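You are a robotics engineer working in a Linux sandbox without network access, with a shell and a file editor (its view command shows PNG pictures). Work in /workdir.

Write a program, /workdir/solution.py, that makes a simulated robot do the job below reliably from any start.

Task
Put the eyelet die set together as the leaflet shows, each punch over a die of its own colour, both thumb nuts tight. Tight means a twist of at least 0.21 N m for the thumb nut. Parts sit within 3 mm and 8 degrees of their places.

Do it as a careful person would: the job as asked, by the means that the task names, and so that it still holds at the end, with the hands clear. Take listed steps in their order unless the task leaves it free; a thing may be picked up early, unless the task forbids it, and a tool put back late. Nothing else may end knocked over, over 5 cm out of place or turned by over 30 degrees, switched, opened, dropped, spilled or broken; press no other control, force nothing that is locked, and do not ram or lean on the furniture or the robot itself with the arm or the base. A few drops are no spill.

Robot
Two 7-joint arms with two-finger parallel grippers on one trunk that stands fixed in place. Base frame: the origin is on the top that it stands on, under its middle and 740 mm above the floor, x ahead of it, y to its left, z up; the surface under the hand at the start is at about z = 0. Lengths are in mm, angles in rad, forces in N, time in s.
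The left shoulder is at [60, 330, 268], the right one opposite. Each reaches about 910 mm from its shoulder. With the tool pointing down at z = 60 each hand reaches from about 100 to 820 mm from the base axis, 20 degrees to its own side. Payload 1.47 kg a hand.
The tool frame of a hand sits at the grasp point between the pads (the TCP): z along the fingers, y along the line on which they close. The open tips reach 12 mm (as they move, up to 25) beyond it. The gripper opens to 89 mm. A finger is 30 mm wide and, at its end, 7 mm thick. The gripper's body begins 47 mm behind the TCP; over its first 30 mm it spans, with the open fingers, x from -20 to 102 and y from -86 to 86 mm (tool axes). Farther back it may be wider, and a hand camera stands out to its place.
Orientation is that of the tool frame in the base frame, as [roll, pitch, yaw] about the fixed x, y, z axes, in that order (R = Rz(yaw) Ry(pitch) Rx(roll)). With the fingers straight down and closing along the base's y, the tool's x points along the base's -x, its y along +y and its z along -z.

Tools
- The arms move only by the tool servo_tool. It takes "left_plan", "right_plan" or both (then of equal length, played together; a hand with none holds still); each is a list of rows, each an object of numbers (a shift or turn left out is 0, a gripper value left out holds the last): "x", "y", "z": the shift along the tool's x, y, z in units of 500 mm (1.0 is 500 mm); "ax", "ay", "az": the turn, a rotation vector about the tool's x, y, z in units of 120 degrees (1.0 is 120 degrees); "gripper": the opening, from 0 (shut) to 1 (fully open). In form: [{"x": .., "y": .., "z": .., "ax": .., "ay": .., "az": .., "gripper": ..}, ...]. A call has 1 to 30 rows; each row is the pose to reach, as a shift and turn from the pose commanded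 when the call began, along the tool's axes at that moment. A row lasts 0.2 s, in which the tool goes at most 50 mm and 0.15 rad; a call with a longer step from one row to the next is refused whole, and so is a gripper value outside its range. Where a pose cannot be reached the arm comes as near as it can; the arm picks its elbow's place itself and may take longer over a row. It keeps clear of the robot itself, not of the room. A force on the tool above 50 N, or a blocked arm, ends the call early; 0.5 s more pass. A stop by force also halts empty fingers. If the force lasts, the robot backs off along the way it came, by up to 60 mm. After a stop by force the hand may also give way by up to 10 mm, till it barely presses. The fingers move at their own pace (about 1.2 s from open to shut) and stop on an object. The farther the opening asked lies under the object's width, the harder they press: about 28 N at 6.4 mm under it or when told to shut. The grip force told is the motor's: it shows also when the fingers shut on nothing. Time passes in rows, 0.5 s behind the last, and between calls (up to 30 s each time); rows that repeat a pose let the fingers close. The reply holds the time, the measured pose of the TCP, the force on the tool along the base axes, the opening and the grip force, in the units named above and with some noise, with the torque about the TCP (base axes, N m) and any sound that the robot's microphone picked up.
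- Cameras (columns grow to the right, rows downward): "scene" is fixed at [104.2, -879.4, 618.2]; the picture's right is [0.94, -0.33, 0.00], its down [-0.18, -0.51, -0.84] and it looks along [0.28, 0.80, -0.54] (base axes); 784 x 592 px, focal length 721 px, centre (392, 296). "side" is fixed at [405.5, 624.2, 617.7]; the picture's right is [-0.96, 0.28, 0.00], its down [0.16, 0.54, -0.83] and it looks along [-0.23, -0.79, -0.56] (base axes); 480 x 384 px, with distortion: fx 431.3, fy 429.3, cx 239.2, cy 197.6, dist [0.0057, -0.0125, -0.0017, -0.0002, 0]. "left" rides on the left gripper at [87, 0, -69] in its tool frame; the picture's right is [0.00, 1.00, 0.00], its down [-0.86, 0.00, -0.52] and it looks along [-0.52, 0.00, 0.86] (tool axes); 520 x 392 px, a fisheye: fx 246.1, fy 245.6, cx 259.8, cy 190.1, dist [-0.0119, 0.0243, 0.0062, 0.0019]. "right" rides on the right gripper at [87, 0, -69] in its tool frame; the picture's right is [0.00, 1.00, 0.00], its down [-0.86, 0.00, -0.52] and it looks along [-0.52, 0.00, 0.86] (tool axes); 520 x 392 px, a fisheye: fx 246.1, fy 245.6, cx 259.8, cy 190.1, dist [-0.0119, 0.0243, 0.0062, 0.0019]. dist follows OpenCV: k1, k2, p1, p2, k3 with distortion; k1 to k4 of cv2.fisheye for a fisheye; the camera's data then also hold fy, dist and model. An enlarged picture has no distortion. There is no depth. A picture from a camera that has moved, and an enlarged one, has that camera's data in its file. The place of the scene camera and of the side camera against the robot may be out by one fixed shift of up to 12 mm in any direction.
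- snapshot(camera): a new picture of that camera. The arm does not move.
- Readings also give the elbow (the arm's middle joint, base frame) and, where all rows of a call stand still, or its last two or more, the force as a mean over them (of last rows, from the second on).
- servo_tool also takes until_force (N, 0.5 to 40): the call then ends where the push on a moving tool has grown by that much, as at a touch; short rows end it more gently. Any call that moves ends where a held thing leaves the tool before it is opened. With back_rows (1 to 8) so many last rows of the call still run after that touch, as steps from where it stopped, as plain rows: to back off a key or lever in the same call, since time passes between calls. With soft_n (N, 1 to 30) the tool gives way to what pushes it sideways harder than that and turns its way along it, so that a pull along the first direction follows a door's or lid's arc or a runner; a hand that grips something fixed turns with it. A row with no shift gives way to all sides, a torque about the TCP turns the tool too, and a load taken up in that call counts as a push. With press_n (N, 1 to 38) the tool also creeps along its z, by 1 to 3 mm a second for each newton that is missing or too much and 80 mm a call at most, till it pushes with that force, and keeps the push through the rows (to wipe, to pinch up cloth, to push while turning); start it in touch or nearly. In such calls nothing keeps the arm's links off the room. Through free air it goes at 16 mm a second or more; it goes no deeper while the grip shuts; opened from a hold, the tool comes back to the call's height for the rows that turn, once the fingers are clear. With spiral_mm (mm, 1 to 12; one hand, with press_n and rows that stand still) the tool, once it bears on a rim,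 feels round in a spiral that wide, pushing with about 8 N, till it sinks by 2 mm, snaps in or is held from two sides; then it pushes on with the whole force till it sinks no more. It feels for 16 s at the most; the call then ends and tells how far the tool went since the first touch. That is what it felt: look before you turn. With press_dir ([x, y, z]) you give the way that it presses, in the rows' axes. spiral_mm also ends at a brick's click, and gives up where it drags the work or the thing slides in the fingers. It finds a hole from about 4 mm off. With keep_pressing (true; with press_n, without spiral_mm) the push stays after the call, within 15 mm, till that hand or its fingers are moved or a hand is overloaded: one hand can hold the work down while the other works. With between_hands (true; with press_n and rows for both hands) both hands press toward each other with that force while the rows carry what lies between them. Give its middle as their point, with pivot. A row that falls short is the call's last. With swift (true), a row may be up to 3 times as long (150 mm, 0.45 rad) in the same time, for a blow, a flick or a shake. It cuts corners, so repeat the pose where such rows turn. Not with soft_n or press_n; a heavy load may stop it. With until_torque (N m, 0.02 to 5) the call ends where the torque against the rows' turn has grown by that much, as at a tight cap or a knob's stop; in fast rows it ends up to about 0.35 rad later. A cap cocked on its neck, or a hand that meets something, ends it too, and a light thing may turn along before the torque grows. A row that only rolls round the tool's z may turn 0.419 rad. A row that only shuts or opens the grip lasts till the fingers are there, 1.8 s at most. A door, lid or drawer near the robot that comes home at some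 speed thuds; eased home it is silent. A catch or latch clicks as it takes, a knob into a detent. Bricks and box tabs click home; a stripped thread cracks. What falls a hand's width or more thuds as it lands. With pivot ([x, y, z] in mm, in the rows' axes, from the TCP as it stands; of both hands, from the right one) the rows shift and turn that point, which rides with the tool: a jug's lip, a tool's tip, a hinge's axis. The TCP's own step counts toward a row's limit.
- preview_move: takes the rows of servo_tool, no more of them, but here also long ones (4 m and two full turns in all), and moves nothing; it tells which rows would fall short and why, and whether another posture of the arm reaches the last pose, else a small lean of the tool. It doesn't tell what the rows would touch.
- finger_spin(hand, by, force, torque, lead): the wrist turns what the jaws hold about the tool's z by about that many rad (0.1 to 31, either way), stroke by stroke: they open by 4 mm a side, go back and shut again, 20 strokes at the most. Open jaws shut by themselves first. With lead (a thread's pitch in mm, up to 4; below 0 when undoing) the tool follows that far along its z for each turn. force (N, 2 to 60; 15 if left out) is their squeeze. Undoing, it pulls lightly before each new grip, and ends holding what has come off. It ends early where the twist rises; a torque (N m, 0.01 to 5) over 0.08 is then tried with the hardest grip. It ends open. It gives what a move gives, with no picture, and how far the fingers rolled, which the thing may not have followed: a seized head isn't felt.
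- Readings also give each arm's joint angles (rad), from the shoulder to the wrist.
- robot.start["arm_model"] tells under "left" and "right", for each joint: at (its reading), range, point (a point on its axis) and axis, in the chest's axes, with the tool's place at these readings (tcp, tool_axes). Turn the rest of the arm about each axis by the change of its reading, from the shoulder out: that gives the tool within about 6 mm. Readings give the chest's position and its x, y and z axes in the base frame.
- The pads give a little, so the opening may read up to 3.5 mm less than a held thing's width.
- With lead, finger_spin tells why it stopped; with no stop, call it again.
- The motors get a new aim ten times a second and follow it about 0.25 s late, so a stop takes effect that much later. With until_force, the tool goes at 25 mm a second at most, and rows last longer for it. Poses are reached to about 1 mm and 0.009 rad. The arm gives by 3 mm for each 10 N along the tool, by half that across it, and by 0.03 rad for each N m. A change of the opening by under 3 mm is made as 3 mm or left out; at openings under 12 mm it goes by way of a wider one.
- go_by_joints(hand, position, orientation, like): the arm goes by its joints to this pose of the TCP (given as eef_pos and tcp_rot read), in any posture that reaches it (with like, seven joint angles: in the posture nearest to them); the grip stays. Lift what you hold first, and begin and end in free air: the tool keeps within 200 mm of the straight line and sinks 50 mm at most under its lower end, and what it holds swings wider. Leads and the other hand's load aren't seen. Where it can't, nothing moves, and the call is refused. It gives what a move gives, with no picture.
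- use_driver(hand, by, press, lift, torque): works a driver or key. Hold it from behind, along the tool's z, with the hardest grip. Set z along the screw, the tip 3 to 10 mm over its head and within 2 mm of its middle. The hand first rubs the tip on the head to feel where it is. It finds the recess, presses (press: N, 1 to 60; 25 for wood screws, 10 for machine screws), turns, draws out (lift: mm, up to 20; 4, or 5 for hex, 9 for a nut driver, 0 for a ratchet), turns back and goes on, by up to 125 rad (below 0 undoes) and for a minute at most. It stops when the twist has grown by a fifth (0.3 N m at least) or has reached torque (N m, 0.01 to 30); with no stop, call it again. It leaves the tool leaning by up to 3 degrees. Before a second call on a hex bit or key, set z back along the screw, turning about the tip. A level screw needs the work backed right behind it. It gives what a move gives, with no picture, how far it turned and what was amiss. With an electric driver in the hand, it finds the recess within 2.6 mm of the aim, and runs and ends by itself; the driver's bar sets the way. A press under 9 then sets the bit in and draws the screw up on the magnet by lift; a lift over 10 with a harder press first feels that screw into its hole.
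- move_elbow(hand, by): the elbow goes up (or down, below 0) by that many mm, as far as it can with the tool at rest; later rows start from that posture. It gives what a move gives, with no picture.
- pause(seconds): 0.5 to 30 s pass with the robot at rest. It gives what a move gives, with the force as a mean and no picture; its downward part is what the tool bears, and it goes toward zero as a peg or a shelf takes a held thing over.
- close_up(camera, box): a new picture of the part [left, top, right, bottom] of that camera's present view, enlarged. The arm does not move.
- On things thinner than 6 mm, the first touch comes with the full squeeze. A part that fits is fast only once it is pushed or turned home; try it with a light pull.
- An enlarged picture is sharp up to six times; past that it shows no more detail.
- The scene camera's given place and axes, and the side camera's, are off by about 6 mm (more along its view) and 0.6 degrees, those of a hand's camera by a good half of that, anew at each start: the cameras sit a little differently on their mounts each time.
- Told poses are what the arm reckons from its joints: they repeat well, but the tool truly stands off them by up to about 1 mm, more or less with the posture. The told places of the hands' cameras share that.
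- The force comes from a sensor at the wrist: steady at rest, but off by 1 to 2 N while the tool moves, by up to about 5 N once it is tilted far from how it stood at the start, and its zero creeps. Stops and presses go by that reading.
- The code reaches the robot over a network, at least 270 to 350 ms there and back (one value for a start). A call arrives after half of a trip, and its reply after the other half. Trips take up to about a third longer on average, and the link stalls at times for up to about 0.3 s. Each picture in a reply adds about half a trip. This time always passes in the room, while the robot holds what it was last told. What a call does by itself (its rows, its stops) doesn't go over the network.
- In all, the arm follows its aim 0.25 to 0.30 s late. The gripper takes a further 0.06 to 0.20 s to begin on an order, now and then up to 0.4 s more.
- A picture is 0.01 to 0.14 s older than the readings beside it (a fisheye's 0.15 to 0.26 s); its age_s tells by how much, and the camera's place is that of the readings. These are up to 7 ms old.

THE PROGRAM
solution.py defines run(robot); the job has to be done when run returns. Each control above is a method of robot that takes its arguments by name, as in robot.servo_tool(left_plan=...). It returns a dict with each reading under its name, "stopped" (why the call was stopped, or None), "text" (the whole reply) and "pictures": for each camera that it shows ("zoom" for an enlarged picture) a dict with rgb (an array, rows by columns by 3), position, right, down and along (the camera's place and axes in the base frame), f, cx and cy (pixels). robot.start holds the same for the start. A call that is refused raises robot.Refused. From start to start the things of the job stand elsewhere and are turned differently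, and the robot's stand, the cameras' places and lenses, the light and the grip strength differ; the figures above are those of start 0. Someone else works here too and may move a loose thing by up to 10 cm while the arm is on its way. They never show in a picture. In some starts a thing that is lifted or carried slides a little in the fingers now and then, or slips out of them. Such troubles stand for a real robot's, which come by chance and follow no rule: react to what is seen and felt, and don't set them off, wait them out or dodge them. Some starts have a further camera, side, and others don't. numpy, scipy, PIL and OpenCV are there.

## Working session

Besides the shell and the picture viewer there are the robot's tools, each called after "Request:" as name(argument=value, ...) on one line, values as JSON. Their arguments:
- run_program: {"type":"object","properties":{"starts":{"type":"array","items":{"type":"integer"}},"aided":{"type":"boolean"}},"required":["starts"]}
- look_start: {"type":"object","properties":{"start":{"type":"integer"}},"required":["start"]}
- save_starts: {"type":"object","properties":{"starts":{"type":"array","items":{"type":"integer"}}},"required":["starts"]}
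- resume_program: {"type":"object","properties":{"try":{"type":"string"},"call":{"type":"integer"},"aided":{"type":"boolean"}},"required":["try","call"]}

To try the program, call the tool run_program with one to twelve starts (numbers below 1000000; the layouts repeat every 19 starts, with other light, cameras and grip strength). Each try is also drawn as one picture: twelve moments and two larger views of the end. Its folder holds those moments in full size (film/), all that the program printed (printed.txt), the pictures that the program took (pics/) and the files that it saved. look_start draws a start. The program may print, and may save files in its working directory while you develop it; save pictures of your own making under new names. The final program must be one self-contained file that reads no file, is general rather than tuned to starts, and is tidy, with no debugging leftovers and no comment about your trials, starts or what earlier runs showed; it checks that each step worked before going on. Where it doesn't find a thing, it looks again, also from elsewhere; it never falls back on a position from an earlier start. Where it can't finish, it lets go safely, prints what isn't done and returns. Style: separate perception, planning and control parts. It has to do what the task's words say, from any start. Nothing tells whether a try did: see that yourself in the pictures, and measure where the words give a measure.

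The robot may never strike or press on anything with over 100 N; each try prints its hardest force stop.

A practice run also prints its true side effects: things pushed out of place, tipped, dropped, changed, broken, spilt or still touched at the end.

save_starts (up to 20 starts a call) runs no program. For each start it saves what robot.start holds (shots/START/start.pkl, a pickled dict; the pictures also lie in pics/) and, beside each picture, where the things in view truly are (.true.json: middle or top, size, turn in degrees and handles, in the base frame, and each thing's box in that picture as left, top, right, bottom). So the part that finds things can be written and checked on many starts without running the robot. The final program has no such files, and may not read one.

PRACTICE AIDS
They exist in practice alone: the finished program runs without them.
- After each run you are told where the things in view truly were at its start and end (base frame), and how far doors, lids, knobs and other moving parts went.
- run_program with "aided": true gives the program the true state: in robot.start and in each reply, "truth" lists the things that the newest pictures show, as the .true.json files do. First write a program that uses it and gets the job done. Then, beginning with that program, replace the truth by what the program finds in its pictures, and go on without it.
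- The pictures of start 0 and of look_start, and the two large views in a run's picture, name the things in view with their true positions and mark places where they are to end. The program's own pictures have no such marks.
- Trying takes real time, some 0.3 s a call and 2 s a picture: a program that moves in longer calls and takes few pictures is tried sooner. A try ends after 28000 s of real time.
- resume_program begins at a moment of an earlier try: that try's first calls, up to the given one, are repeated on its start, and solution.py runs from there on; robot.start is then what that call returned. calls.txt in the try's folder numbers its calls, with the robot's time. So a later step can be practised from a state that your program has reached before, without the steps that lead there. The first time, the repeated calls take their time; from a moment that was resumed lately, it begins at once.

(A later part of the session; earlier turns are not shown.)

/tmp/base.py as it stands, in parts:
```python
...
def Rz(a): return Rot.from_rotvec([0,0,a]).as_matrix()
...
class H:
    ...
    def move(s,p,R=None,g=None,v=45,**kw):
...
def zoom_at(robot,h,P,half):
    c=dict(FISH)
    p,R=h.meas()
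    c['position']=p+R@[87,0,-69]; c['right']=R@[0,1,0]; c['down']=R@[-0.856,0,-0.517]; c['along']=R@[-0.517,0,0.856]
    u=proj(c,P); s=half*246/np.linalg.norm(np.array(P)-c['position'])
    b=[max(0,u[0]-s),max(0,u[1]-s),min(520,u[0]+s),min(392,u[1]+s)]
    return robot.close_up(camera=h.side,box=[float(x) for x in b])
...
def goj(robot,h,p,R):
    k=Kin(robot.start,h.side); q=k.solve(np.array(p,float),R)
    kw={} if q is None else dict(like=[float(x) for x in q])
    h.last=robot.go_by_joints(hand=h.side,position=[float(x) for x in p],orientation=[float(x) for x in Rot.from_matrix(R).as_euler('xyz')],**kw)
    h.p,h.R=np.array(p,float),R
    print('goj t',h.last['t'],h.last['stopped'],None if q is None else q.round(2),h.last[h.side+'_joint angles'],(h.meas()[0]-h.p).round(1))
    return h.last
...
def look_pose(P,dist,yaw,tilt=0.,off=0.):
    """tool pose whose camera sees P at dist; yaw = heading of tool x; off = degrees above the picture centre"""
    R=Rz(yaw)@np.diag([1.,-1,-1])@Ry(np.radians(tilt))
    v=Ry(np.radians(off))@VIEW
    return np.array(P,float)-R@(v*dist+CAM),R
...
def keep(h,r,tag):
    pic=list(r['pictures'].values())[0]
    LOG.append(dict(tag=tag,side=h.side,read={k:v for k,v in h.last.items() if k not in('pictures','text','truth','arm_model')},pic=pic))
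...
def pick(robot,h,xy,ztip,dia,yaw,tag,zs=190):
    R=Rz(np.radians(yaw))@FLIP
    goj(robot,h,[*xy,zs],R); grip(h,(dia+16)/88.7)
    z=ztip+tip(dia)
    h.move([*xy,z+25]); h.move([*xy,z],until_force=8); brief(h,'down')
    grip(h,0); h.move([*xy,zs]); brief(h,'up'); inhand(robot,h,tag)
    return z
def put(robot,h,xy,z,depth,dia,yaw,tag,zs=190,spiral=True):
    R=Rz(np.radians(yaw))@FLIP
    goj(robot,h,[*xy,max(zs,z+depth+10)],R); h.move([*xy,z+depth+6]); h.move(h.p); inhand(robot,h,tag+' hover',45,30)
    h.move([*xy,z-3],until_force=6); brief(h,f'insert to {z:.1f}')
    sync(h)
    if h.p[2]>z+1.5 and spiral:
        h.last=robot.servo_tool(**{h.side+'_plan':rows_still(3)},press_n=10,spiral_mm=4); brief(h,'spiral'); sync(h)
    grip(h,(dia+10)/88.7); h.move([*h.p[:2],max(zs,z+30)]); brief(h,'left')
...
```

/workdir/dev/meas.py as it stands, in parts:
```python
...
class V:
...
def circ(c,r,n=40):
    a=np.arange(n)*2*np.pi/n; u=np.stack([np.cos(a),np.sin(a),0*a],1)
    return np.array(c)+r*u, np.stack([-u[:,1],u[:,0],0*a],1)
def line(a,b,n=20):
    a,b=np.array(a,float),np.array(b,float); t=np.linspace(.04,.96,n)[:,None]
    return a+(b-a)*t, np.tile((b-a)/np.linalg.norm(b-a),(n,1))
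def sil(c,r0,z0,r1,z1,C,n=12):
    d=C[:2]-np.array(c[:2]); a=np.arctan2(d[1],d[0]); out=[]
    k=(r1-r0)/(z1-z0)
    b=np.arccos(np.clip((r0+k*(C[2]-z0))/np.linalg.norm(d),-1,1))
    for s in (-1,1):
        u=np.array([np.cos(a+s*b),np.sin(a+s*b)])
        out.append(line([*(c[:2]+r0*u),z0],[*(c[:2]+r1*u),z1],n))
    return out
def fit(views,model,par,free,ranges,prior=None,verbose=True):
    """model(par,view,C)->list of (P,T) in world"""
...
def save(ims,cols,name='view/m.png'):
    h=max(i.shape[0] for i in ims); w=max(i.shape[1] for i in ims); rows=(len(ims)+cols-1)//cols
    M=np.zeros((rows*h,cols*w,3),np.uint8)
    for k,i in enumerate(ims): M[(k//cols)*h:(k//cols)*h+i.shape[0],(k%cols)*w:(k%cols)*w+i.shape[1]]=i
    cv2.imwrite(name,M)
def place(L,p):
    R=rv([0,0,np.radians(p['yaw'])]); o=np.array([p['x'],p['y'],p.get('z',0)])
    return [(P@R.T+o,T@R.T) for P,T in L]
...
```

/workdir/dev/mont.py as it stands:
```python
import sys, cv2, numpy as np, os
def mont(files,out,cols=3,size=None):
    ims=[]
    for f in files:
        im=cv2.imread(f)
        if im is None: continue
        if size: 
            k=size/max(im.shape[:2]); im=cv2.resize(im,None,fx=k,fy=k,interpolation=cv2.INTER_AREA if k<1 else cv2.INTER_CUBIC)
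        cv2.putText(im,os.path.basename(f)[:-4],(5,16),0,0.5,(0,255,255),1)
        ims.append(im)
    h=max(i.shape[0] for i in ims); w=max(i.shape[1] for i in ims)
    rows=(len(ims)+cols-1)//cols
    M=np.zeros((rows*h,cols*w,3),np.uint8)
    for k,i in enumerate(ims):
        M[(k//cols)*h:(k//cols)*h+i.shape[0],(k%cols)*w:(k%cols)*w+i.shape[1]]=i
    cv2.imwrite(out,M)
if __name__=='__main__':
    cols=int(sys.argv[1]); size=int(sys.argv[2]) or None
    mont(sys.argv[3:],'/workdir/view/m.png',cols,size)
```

View /workdir/view/m.png

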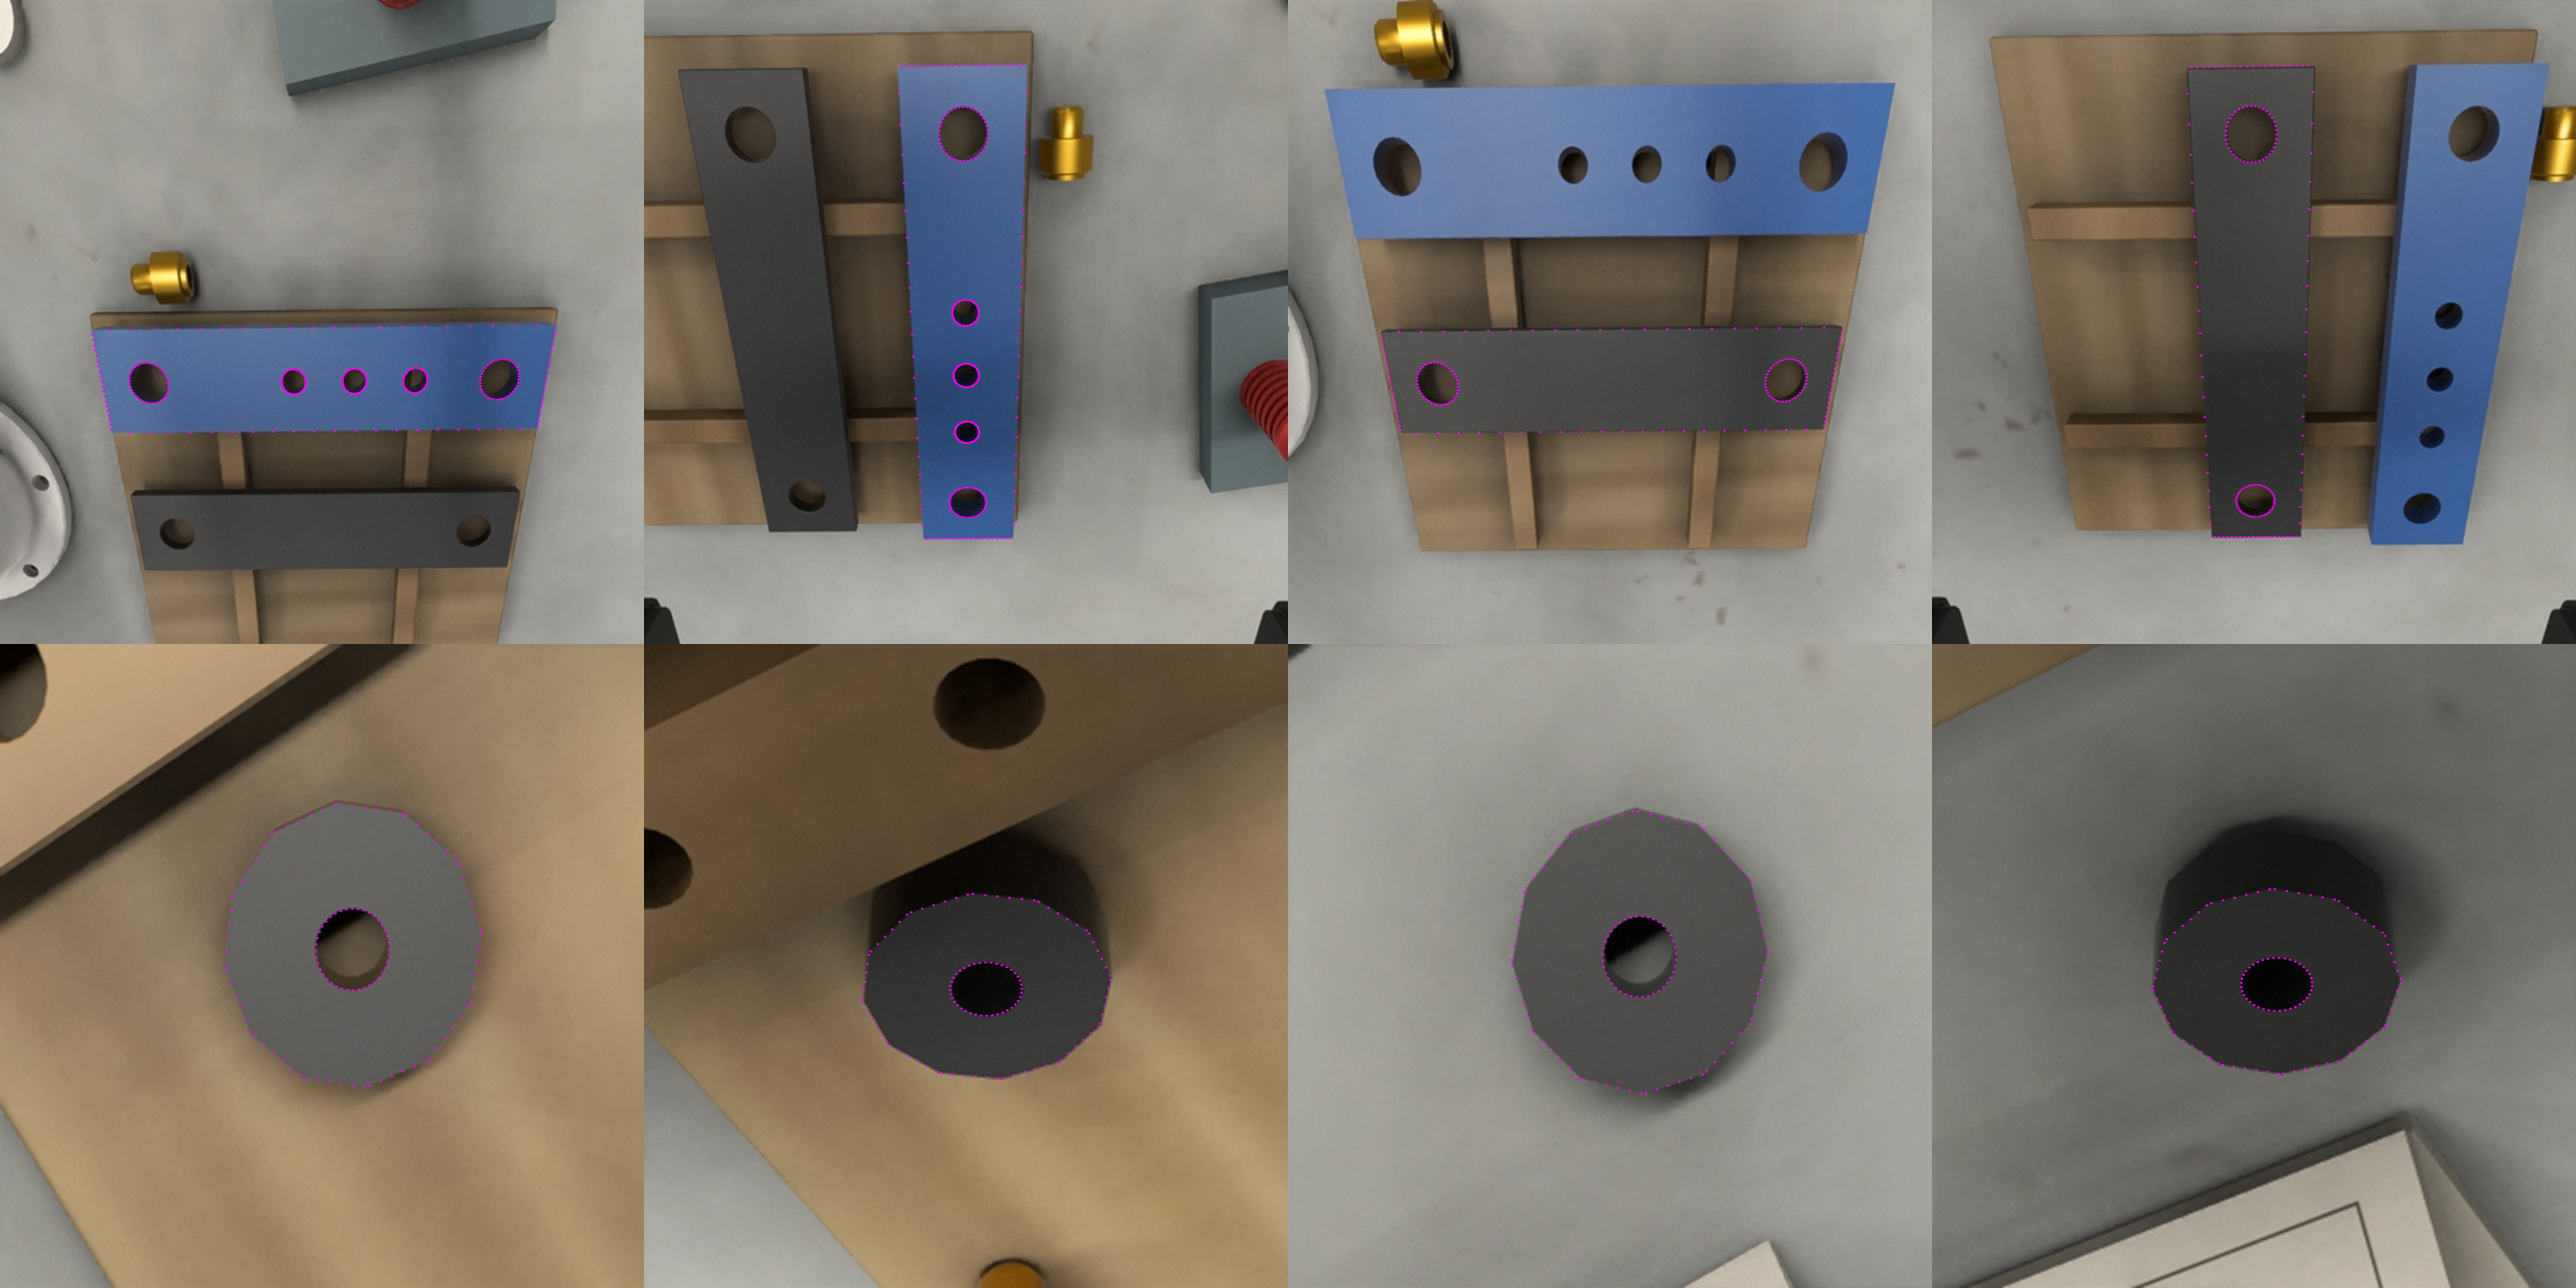

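```bash
cd /workdir; cat > /tmp/g2.py <<'E'
import sys; sys.path.insert(0,'dev')
from meas import *
LOG=pickle.load(open('runs/010_start4/log.pkl','rb'))['log']
DL={'d0': -0.95, 'd1': 0.82, 'd2': 4.33, 'd3': -0.5, 'd4': 0.21, 'd5': -0.45}
def vs(*tags): return [V(l['pic']) for l in LOG if l['tag'] in tags]
def rect(a,b,z,cx=0,cy=0):
    c=[(cx-a,cy-b,z),(cx+a,cy-b,z),(cx+a,cy+b,z),(cx-a,cy+b,z)]
    return [line(c[i],c[(i+1)%4]) for i in range(4)]
def shoe(p,v,C):
    L=rect(100,47.5,20)
    for x in(-13,39): L.append(circ([x,-2.5,20],6.3))
    return place(L,p)
p=dict(x=317.3,y=-101,yaw=-90,**DL)
p,ims=fit(vs('shoe'),shoe,p,['x','y','yaw'],[4,2,1,.7])
S=p
def fence(p,v,C):
    L=rect(p['a'],p['b'],p['h'],p['cx'],p['cy'])
    for x in(-34,34): L.append(circ([x,p['hy'],p['h']],p['r']))
    return place(L,p)
p=dict(S,a=55,b=7,h=36,cx=0,cy=32.5,hy=32.5,r=3.5)
p,i2=fit(vs('shoe'),fence,p,['a','b','h','cx','cy','hy','r'],[2,1,.7])
def lathe(prof):
    def m(p,v,C):
        R=Rot.from_euler('ZY',[p['az'],p['tilt']],degrees=True).as_matrix(); o=np.array([p['x'],p['y'],p['z']])
        Cl=(C-o)@R; L=[]
        pr=prof(p)
        for (r0,z0),(r1,z1) in zip(pr[:-1],pr[1:]):
            if abs(z1-z0)>1e-6: L+=sil(np.zeros(3),r0,z0,r1,z1,Cl,8)
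        for r,z in pr:
            P,T=circ([0,0,z],r,60)
            a=np.arctan2(Cl[1],Cl[0]); k=int(round(v.a0/(2*np.pi)*60)) if hasattr(v,'a0') else None
            if k is None: v.a0=a; k=int(round(a/(2*np.pi)*60))
            idx=(k+np.arange(-13,14))%60
            L.append((P[idx],T[idx]))
        return [(P@R.T+o,T@R.T) for P,T in L]
    return m
pp=lambda p:[(p['rt'],0),(p['rs'],p['z1']),(p['rs'],p['z2']),(p['rh'],p['z2']),(p['rh'],44)]
p=dict(x=250,y=43,z=15,az=-69,tilt=98,rt=1,rs=4.8,z1=7,z2=34,rh=9,**DL)
p,i3=fit(vs('epunch lying'),lathe(pp),p,['x','y','z','az','tilt'],[5,4,3,2,1])
p,i3=fit(vs('epunch lying'),lathe(pp),p,['x','y','z','az','tilt','rt','rs','z1','z2','rh'],[1.5,1,1,.7])
pp=lambda p:[(p['rt'],0),(p['rs'],p['z1']),(p['rs'],p['z2']),(p['rh'],p['z2']),(p['rh'],p['z3']),(p['rr'],p['z3']),(p['rr'],p['z4'])]
p=dict(x=188,y=-250,z=10,az=-9,tilt=90,rt=4.8,rs=5.9,z1=2,z2=12,rh=10,z3=24,rr=7.5,z4=26,**DL)
p,i4=fit(vs('hdie lying'),lathe(pp),p,['x','y','z','az','tilt'],[5,4,3,2,1])
p,i4=fit(vs('hdie lying'),lathe(pp),p,['x','y','z','az','tilt','rt','rs','z1','z2','rh','z3','rr','z4'],[2,1.5,1,1,.7])
save([ims[0],i2[0]]+i3+i4,3)
E
python3 /tmp/g2.py
```

```text
med 0.137 {'x': 316.96, 'y': -101.41, 'yaw': -89.6}
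med 0.183 {'a': 54.6, 'b': 7.2, 'h': 36.57, 'cx': 0.24, 'cy': 32.57, 'hy': 32.32, 'r': 3.46}
med 0.274 {'x': 249.57, 'y': 44.54, 'z': 9.98, 'az': -70.44, 'tilt': 85.76}
med 0.145 {'x': 248.91, 'y': 44.24, 'z': 12.02, 'az': -69.67, 'tilt': 93.53, 'rt': 1.12, 'rs': 3.88, 'z1': 6.51, 'z2': 33.12, 'rh': 8.9}
med 0.261 {'x': 191.35, 'y': -250.65, 'z': 6.42, 'az': -7.79, 'tilt': 83.11}
med 0.18 {'x': 192.35, 'y': -250.84, 'z': 9.55, 'az': -7.84, 'tilt': 89.0, 'rt': 0.92, 'rs': 5.87, 'z1': 0.5, 'z2': 10.23, 'rh': 9.89, 'z3': 21.72, 'rr': 7.37, 'z4': 24.12}
```

View /workdir/view/m.png

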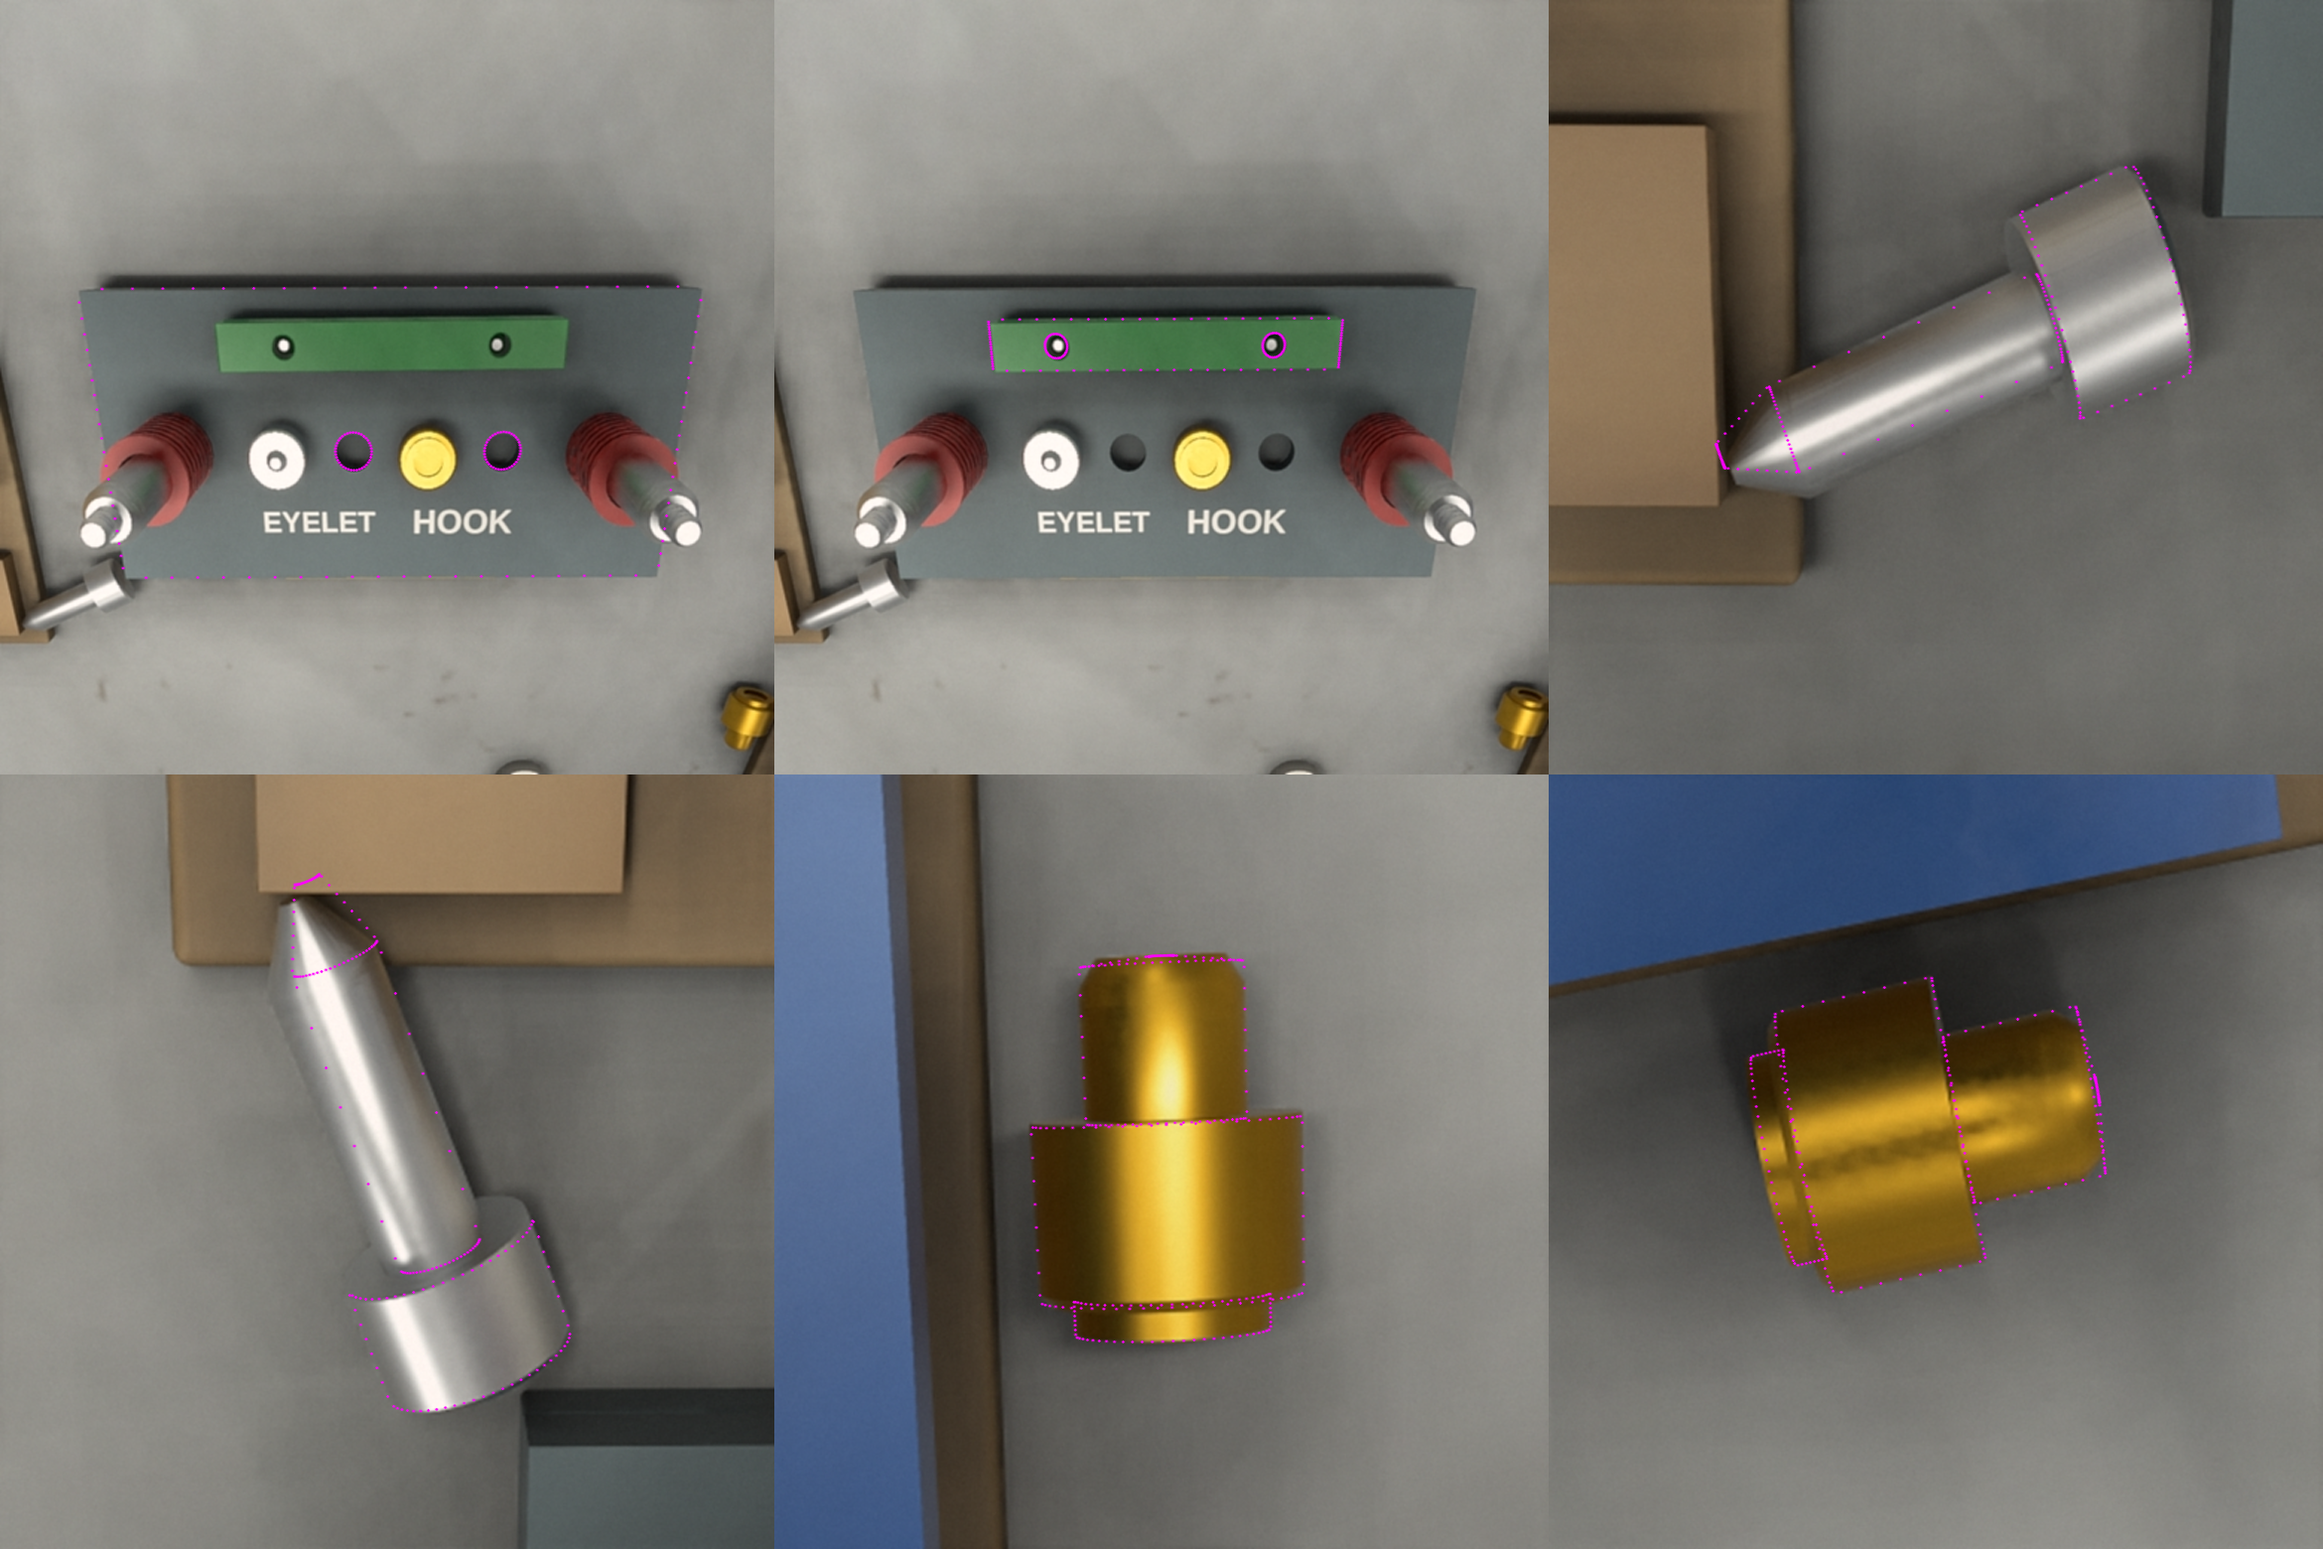

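```bash
cd /workdir; cp /tmp/base.py dev/base4.py; cp dev/base4.py solution.py; cat >> solution.py <<'E'
def views(robot,h,P,half,tag,specs):
    out=[]
    for yaw,dist,tilt,off in specs:
        p,R=look_pose(P,dist,np.radians(yaw),tilt,off)
        try: goj(robot,h,p,R)
        except robot.Refused as e: print(tag,p.round(),e); continue
        h.move(p,R)
        keep(h,zoom_at(robot,h,P,half),tag); out.append(V(LOG[-1]['pic']))
    return out
def top(robot,h,P,rs,tag,yaws):
    vs=views(robot,h,P,32,tag,[(y,240,0,25) for y in yaws])
    m=lambda p,v,C:[circ([p['x'],p['y'],p['h']],r) for r in rs]
    p,ims=fit(vs,m,dict(x=P[0],y=P[1],h=P[2],**DL),['x','y'],[4,3,2,1])
    p,ims=fit(vs,m,p,['x','y','h'],[1,.7]); save(ims,2,tag+'.png')
    return np.array([p['x'],p['y']])
SH=dict(x=316.96,y=-101.41,yaw=-89.6)
def at(x): return np.array([SH['x'],SH['y']])+(Rz(np.radians(SH['yaw']))@[x,-2.5,0])[:2]
def rect(a,b,z,cx=0,cy=0):
    c=[(cx-a,cy-b,z),(cx+a,cy-b,z),(cx+a,cy+b,z),(cx-a,cy+b,z)]
    return [line(c[i],c[(i+1)%4]) for i in range(4)]
def refit(robot,h,tag):
    vs=views(robot,h,[SH['x'],SH['y'],40],115,tag,[(0,330,0,20)])
    p,ims=fit(vs,lambda p,v,C:place(rect(100,47.5,20),p),dict(SH,**DL),['x','y','yaw'],[4,2,1,.7]); save(ims,1,tag+'.png')
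    SH.update({k:p[k] for k in SH})
def run(robot):
    h=H(robot,'right')
    try:
        z=pick(robot,h,[266.81,-301.63],23,42,170.71-180,'holder')
        put(robot,h,at(0),z+43,56,42,SH['yaw']+180,'holder',spiral=False)
        refit(robot,h,'after holder')
        xy=top(robot,h,[419,55,53],[9],'hp1',[0,100])
        z=pick(robot,h,xy,45,18,90,'hp1')
        put(robot,h,at(39),z+35,34,18,SH['yaw']+180,'hp1',spiral=False)
        refit(robot,h,'after punch')
    finally:
        pickle.dump(dict(log=LOG),open('log.pkl','wb'))
E
python3 -c "import ast;ast.parse(open('solution.py').read())"
```

```text
(no output)
```

Request:
resume_program(try="runs/007_start4", call=88)

```text
start 4: the program ran to its end; ended at 254 s after 40 calls; force stops 0; side effects: none; picture: runs/011_start4/film.png
truly, at the start (base frame, mm): die shoe middle [321.0, -100.0, 60.0], turned -90.0 degrees; eyelet die middle [500.0, 9.0, 13.0], turned -159.0 degrees; eyelet punch middle [192.0, 255.0, 7.0], turned 28.0 degrees; eyelet die middle [189.0, 86.0, 13.0], turned -23.0 degrees; eyelet punch middle [257.0, 23.0, 12.0], turned 21.0 degrees; hook die middle [231.0, -90.0, 11.0], turned 38.0 degrees; hook punch middle [419.0, 55.0, 31.0], turned 118.0 degrees; hook die middle [450.0, -13.0, 11.0], turned 29.0 degrees; hook punch middle [67.0, 71.0, 22.0], turned -141.0 degrees; die spring middle [447.0, -61.0, 22.0], turned -125.0 degrees; nylon collar middle [167.0, -161.0, 5.0], turned 18.0 degrees; die spring middle [138.0, 53.0, 22.0], turned 97.0 degrees; nylon collar middle [509.0, 234.0, 5.0], turned 122.0 degrees; punch holder middle [268.0, -301.0, 28.0], turned 171.0 degrees; striker plate middle [256.0, -374.0, 25.0], turned 171.0 degrees; edge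 fence middle [246.0, -436.0, 29.0], turned 171.0 degrees
truly, at the end (base frame, mm): die shoe middle [318.0, -101.0, 60.0], turned -90.0 degrees; eyelet die middle [500.0, 9.0, 13.0], turned -159.0 degrees; eyelet punch middle [192.0, 255.0, 7.0], turned 28.0 degrees; eyelet die middle [315.0, -62.0, 23.0], turned -103.0 degrees; eyelet punch middle [257.0, 23.0, 12.0], turned 21.0 degrees; hook die middle [204.0, -252.0, 10.0], turned 82.0 degrees; hook punch middle [434.0, 56.0, 17.0], turned 94.0 degrees; hook die middle [315.0, -114.0, 21.0], turned -4.0 degrees; hook punch middle [67.0, 71.0, 22.0], turned -141.0 degrees; die spring middle [316.0, -176.0, 42.0], turned 136.0 degrees; nylon collar middle [167.0, -161.0, 5.0], turned 18.0 degrees; die spring middle [315.0, -25.0, 42.0], turned -106.0 degrees; nylon collar middle [509.0, 234.0, 5.0], turned 122.0 degrees; punch holder middle [315.0, -101.0, 71.0], turned -90.0 degrees; striker plate middle [256.0, -374.0, 25.0], turned 171.0 degrees; edge fence middle [350.0, -101.0, 28.0], turned -89.0 degrees
ed by as much as was asked; the commanded pose now lies on the row's line, as far along as the tool got p=[314.8, -101.9, 89.9] F=[0.3, -0.1, -2.5] M=[0.01, -0.03, 0.05] gap=42.1 gf=22.4 ["stopped in row 2 (right hand): the force on the tool changed by as much as was asked; the commanded pose now lies on the row's line, as far along as the tool got"]
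grip 0.59: t=212.4 stop=None p=[314.8, -101.9, 90.0] F=[-0.1, -0.2, 0.1] M=[0.02, -0.01, 0.01] gap=51.5 gf=0.0 
left: t=213.9 stop=None p=[314.3, -101.9, 190.7] F=[-0.2, 0.1, 0.3] M=[-0.02, -0.03, 0.01] gap=51.5 gf=0.1 
goj t 216.8 None [ 0.77 -0.52  0.    2.33  0.    1.33  0.77] [0.738, -0.524, 0.028, 2.335, 0.016, 1.326, 0.759] [-0.2  0.   0. ]
med 0.235 {'x': 317.05, 'y': -101.9, 'yaw': -89.56}
goj t 221.1 None [0.91 0.06 0.   1.98 0.   1.1  0.91] [0.838, 0.061, 0.073, 1.986, -0.005, 1.093, 0.911] [ 1.  -0.9 -0.2]
goj t 226.9 None [ 0.72  0.08  0.    1.96  0.    1.1  -1.02] [0.656, 0.082, 0.066, 1.96, -0.005, 1.103, -1.025] [-0.1  0.  -0.3]
med 0.361 {'x': 418.56, 'y': 54.05}
med 0.256 {'x': 418.69, 'y': 54.04, 'h': 53.58}
goj t 230.0 None [ 0.82  0.22  0.    1.88  0.    1.04 -0.75] [0.791, 0.22, 0.03, 1.88, -0.005, 1.044, -0.744] [-0.1 -0.  -0.5]
grip 0.38: t=231.5 stop=None p=[418.5, 54.0, 189.7] F=[-0.1, 0.1, 0.0] M=[-0.01, -0.02, 0.01] gap=33.5 gf=0.1 
down: t=235.0 stop=None p=[418.8, 53.5, 69.7] F=[-0.3, 0.1, 0.0] M=[-0.02, -0.05, 0.01] gap=33.5 gf=0.1 
grip 0.00: t=236.7 stop=None p=[418.7, 53.5, 69.9] F=[-0.4, -0.1, 0.0] M=[0.02, -0.05, 0.01] gap=17.9 gf=22.8 
up: t=238.1 stop=stopped in row 3 (right hand): the held thing left the tool; the commanded pose is now the measured one p=[418.1, 54.1, 190.1] F=[-0.4, 0.3, 0.1] M=[-0.04, -0.05, 0.01] gap=0.0 gf=15.9 ['stopped in row 3 (right hand): the held thing left the tool; the commanded pose is now the measured one']
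goj t 240.8 None [ 0.64 -0.49  0.    2.61  0.    1.01 -0.94] [0.658, -0.485, -0.019, 2.611, -0.007, 1.018, -0.932] [-0.3 -0.3  0. ]
insert to 105.0: t=246.2 stop=None p=[315.1, -140.9, 102.2] F=[-0.3, -0.5, 1.2] M=[0.03, 0.0, 0.02] gap=0.0 gf=18.8 
grip 0.32: t=247.9 stop=None p=[315.0, -140.6, 103.0] F=[-1.2, 0.6, 2.2] M=[0.0, -0.07, 0.02] gap=27.7 gf=0.0 
left: t=249.2 stop=None p=[314.6, -141.5, 189.5] F=[-0.1, 0.0, -0.3] M=[0.01, -0.01, 0.0] gap=28.1 gf=0.0 
goj t 252.2 None [ 0.77 -0.52  0.    2.33  0.    1.33  0.77] [0.742, -0.522, 0.026, 2.334, 0.01, 1.328, 0.759] [ 0.2 -0.   0.1]
med 0.212 {'x': 317.0, 'y': -101.55, 'yaw': -89.58}
```

```bash
cd /workdir; head -12 runs/011_start4/printed.txt | cut -c1-260; cut -c1-110 runs/011_start4/calls.txt | tail -42; python3 dev/mont.py 4 450 runs/011_start4/pics/*zoom.png
```

```text
goj t 192.3 None [ 0.14 -0.99  0.    2.89  0.    1.25  0.3 ] [0.129, -1.004, 0.005, 2.892, 0.005, 1.246, 0.29] [-0.3 -0.5 -0.3]
grip 0.65: t=193.8 stop=None p=[266.7, -302.1, 189.6] F=[0.0, 0.0, 0.4] M=[0.0, 0.01, 0.01] gap=58.5 gf=0.1 
down: t=197.2 stop=None p=[266.5, -301.3, 47.0] F=[-0.4, 0.0, 0.6] M=[0.01, -0.06, 0.01] gap=58.5 gf=0.0 
grip 0.00: t=199.5 stop=None p=[266.4, -301.3, 47.1] F=[-0.8, 0.0, 1.3] M=[-0.02, 0.04, 0.06] gap=42.1 gf=22.7 
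up: t=201.4 stop=None p=[266.2, -301.9, 189.6] F=[-0.2, 0.4, -2.7] M=[-0.06, -0.02, 0.01] gap=42.1 gf=22.2 
goj t 204.3 None [ 0.73 -0.39  0.    2.54  0.    0.99 -0.85] [0.71, -0.387, 0.023, 2.536, 0.005, 0.997, -0.848] [ 0.3  0.3 -0.1]
insert to 89.7: t=210.9 stop=stopped in row 2 (right hand): the force on the tool changed by as much as was asked; the commanded pose now lies on the row's line, as far along as the tool got p=[314.8, -101.9, 89.9] F=[0.3, -0.1, -2.5] M=[0.01, -0.03, 0.05] gap
grip 0.59: t=212.4 stop=None p=[314.8, -101.9, 90.0] F=[-0.1, -0.2, 0.1] M=[0.02, -0.01, 0.01] gap=51.5 gf=0.0 
left: t=213.9 stop=None p=[314.3, -101.9, 190.7] F=[-0.2, 0.1, 0.3] M=[-0.02, -0.03, 0.01] gap=51.5 gf=0.1 
goj t 216.8 None [ 0.77 -0.52  0.    2.33  0.    1.33  0.77] [0.738, -0.524, 0.028, 2.335, 0.016, 1.326, 0.759] [-0.2  0.   0. ]
med 0.235 {'x': 317.05, 'y': -101.9, 'yaw': -89.56}
goj t 221.1 None [0.91 0.06 0.   1.98 0.   1.1  0.91] [0.838, 0.061, 0.073, 1.986, -0.005, 1.093, 0.911] [ 1.  -0.9 -0.2]
87 189.2 s servo_tool
88 190.7 s servo_tool
89 192.3 s go_by_joints
90 193.8 s servo_tool
91 195.3 s servo_tool
92 197.2 s servo_tool
93 199.5 s servo_tool
94 201.4 s servo_tool
95 201.7 s close_up
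96 204.3 s go_by_joints
97 205.4 s servo_tool
98 206.6 s servo_tool
99 206.9 s close_up
100 210.9 s servo_tool
101 212.4 s servo_tool
102 213.9 s servo_tool
103 216.8 s go_by_joints
104 218.0 s servo_tool
105 218.3 s close_up
106 221.1 s go_by_joints
107 223.1 s servo_tool
108 223.4 s close_up
109 226.9 s go_by_joints
110 228.0 s servo_tool
111 228.3 s close_up
112 230.0 s go_by_joints
113 231.5 s servo_tool
114 233.1 s servo_tool
115 235.0 s servo_tool
116 236.7 s servo_tool
117 238.1 s servo_tool
118 238.5 s close_up
119 240.8 s go_by_joints
120 241.9 s servo_tool
121 243.0 s servo_tool
122 243.3 s close_up
123 246.2 s servo_tool
124 247.9 s servo_tool
125 249.2 s servo_tool
126 252.2 s go_by_joints
127 253.3 s servo_tool
128 253.7 s close_up
```

View /workdir/view/m.png

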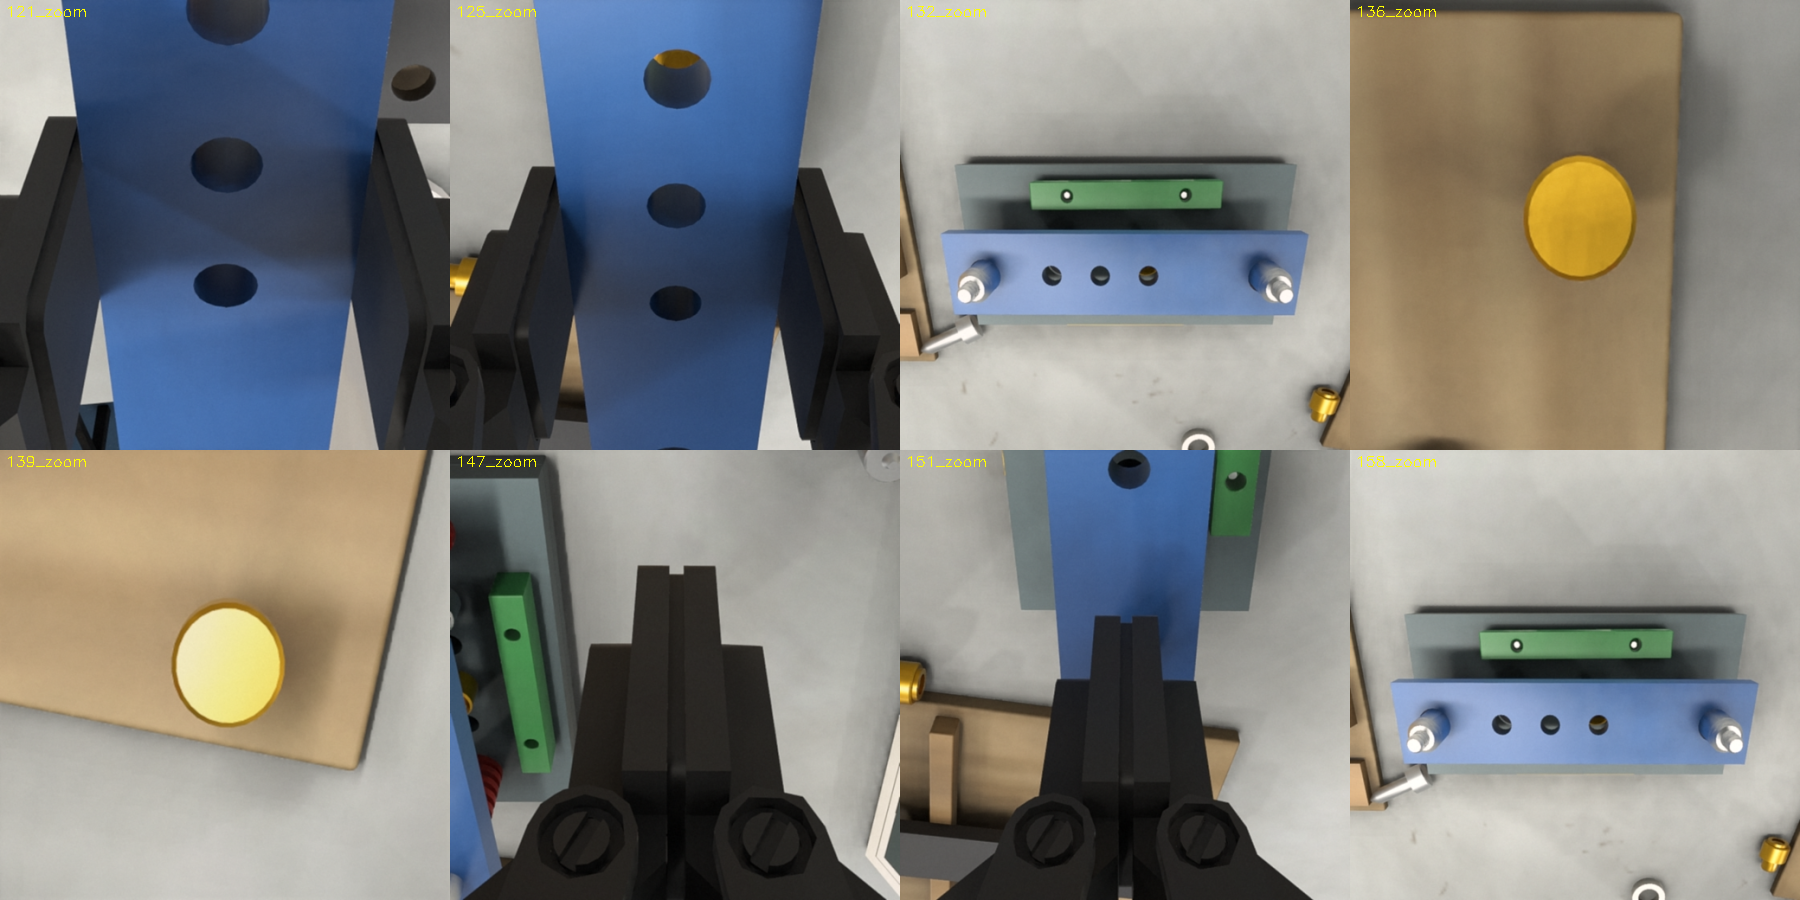

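```bash
cd /workdir; python3 - <<'E'
s=open('solution.py').read()
s=s[:s.index('def run(robot)')]
s+='''
def lathe(pr):
    def m(p,v,C):
        R=Rot.from_euler('ZY',[p['az'],p['tilt']],degrees=True).as_matrix(); o=np.array([p['x'],p['y'],p['z']])
        Cl=(C-o)@R; L=[]
        for (r0,z0),(r1,z1) in zip(pr[:-1],pr[1:]):
            if abs(z1-z0)>1e-6: L+=sil(np.zeros(3),r0,z0,r1,z1,Cl,8)
        for r,z in pr:
            P,T=circ([0,0,z],r,60)
            if not hasattr(v,'a0'): v.a0=np.arctan2(Cl[1],Cl[0])
            idx=(int(round(v.a0/(2*np.pi)*60))+np.arange(-13,14,2))%60
            L.append((P[idx],T[idx]))
        return [(P@R.T+o,T@R.T) for P,T in L]
    return m
'''
open('dev/base4b.py','w').write(s)
s+='''
def run(robot):
    h=H(robot,'right')
    try:
        views(robot,h,[434,56,17],35,'hp lying',[(0,240,0,25),(100,240,0,15),(-60,240,0,10)])
        views(robot,h,[192,255,7],35,'ep lying',[(0,240,0,25),(100,240,0,15),(200,240,0,10)])
    finally:
        pickle.dump(dict(log=LOG),open('log.pkl','wb'))
'''
open('solution.py','w').write(s)
E
```

```text
(no output)
```

Request:
resume_program(try="runs/011_start4", call=128)

```text
start 4: the program ran to its end; ended at 271 s after 12 calls; force stops 0; side effects: none; picture: runs/012_start4/film.png
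truly, at the start (base frame, mm): die shoe middle [321.0, -100.0, 60.0], turned -90.0 degrees; eyelet die middle [500.0, 9.0, 13.0], turned -159.0 degrees; eyelet punch middle [192.0, 255.0, 7.0], turned 28.0 degrees; eyelet die middle [189.0, 86.0, 13.0], turned -23.0 degrees; eyelet punch middle [257.0, 23.0, 12.0], turned 21.0 degrees; hook die middle [231.0, -90.0, 11.0], turned 38.0 degrees; hook punch middle [419.0, 55.0, 31.0], turned 118.0 degrees; hook die middle [450.0, -13.0, 11.0], turned 29.0 degrees; hook punch middle [67.0, 71.0, 22.0], turned -141.0 degrees; die spring middle [447.0, -61.0, 22.0], turned -125.0 degrees; nylon collar middle [167.0, -161.0, 5.0], turned 18.0 degrees; die spring middle [138.0, 53.0, 22.0], turned 97.0 degrees; nylon collar middle [509.0, 234.0, 5.0], turned 122.0 degrees; punch holder middle [268.0, -301.0, 28.0], turned 171.0 degrees; striker plate middle [256.0, -374.0, 25.0], turned 171.0 degrees; edge fence middle [246.0, -436.0, 29.0], turned 171.0 degrees
truly, at the end (base frame, mm): die shoe middle [318.0, -101.0, 60.0], turned -90.0 degrees; eyelet die middle [500.0, 9.0, 13.0], turned -159.0 degrees; eyelet punch middle [192.0, 255.0, 7.0], turned 28.0 degrees; eyelet die middle [315.0, -62.0, 23.0], turned -103.0 degrees; eyelet punch middle [257.0, 23.0, 12.0], turned 21.0 degrees; hook die middle [204.0, -252.0, 10.0], turned 82.0 degrees; hook punch middle [433.0, 56.0, 17.0], turned 96.0 degrees; hook die middle [315.0, -114.0, 21.0], turned -4.0 degrees; hook punch middle [67.0, 71.0, 22.0], turned -141.0 degrees; die spring middle [316.0, -176.0, 42.0], turned 136.0 degrees; nylon collar middle [167.0, -161.0, 5.0], turned 18.0 degrees; die spring middle [315.0, -25.0, 42.0], turned -106.0 degrees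; nylon collar middle [509.0, 234.0, 5.0], turned 122.0 degrees; punch holder middle [315.0, -101.0, 71.0], turned -90.0 degrees; striker plate middle [256.0, -374.0, 25.0], turned 171.0 degrees; edge fence middle [350.0, -101.0, 28.0], turned -89.0 degrees
goj t 256.4 None [0.89 0.13 0.   2.01 0.   1.   0.89] [0.763, 0.126, 0.131, 2.014, -0.023, 1.0, 0.904] [-0.4 -1.1  0.3]
goj t 262.1 None [ 0.77  0.23  0.    1.9   0.    1.01 -0.98] [0.719, 0.234, 0.054, 1.894, -0.012, 1.016, -0.97] [-0.   0.6  0. ]
goj t 268.0 None [0.8  0.28 0.   1.86 0.   1.01 1.85] [0.82, 0.278, -0.021, 1.855, 0.007, 1.011, 1.843] [ 0.1 -0.2 -0.2]
ep lying [131. 255. 177.] it found no way there; nothing moved
ep lying [196. 235. 169.] it found no way there; nothing moved
ep lying [192. 255. 162.] it found no way there; nothing moved
```

```bash
cd /workdir; python3 dev/mont.py 3 520 runs/012_start4/pics/*zoom.png
```

```text
(no output)
```

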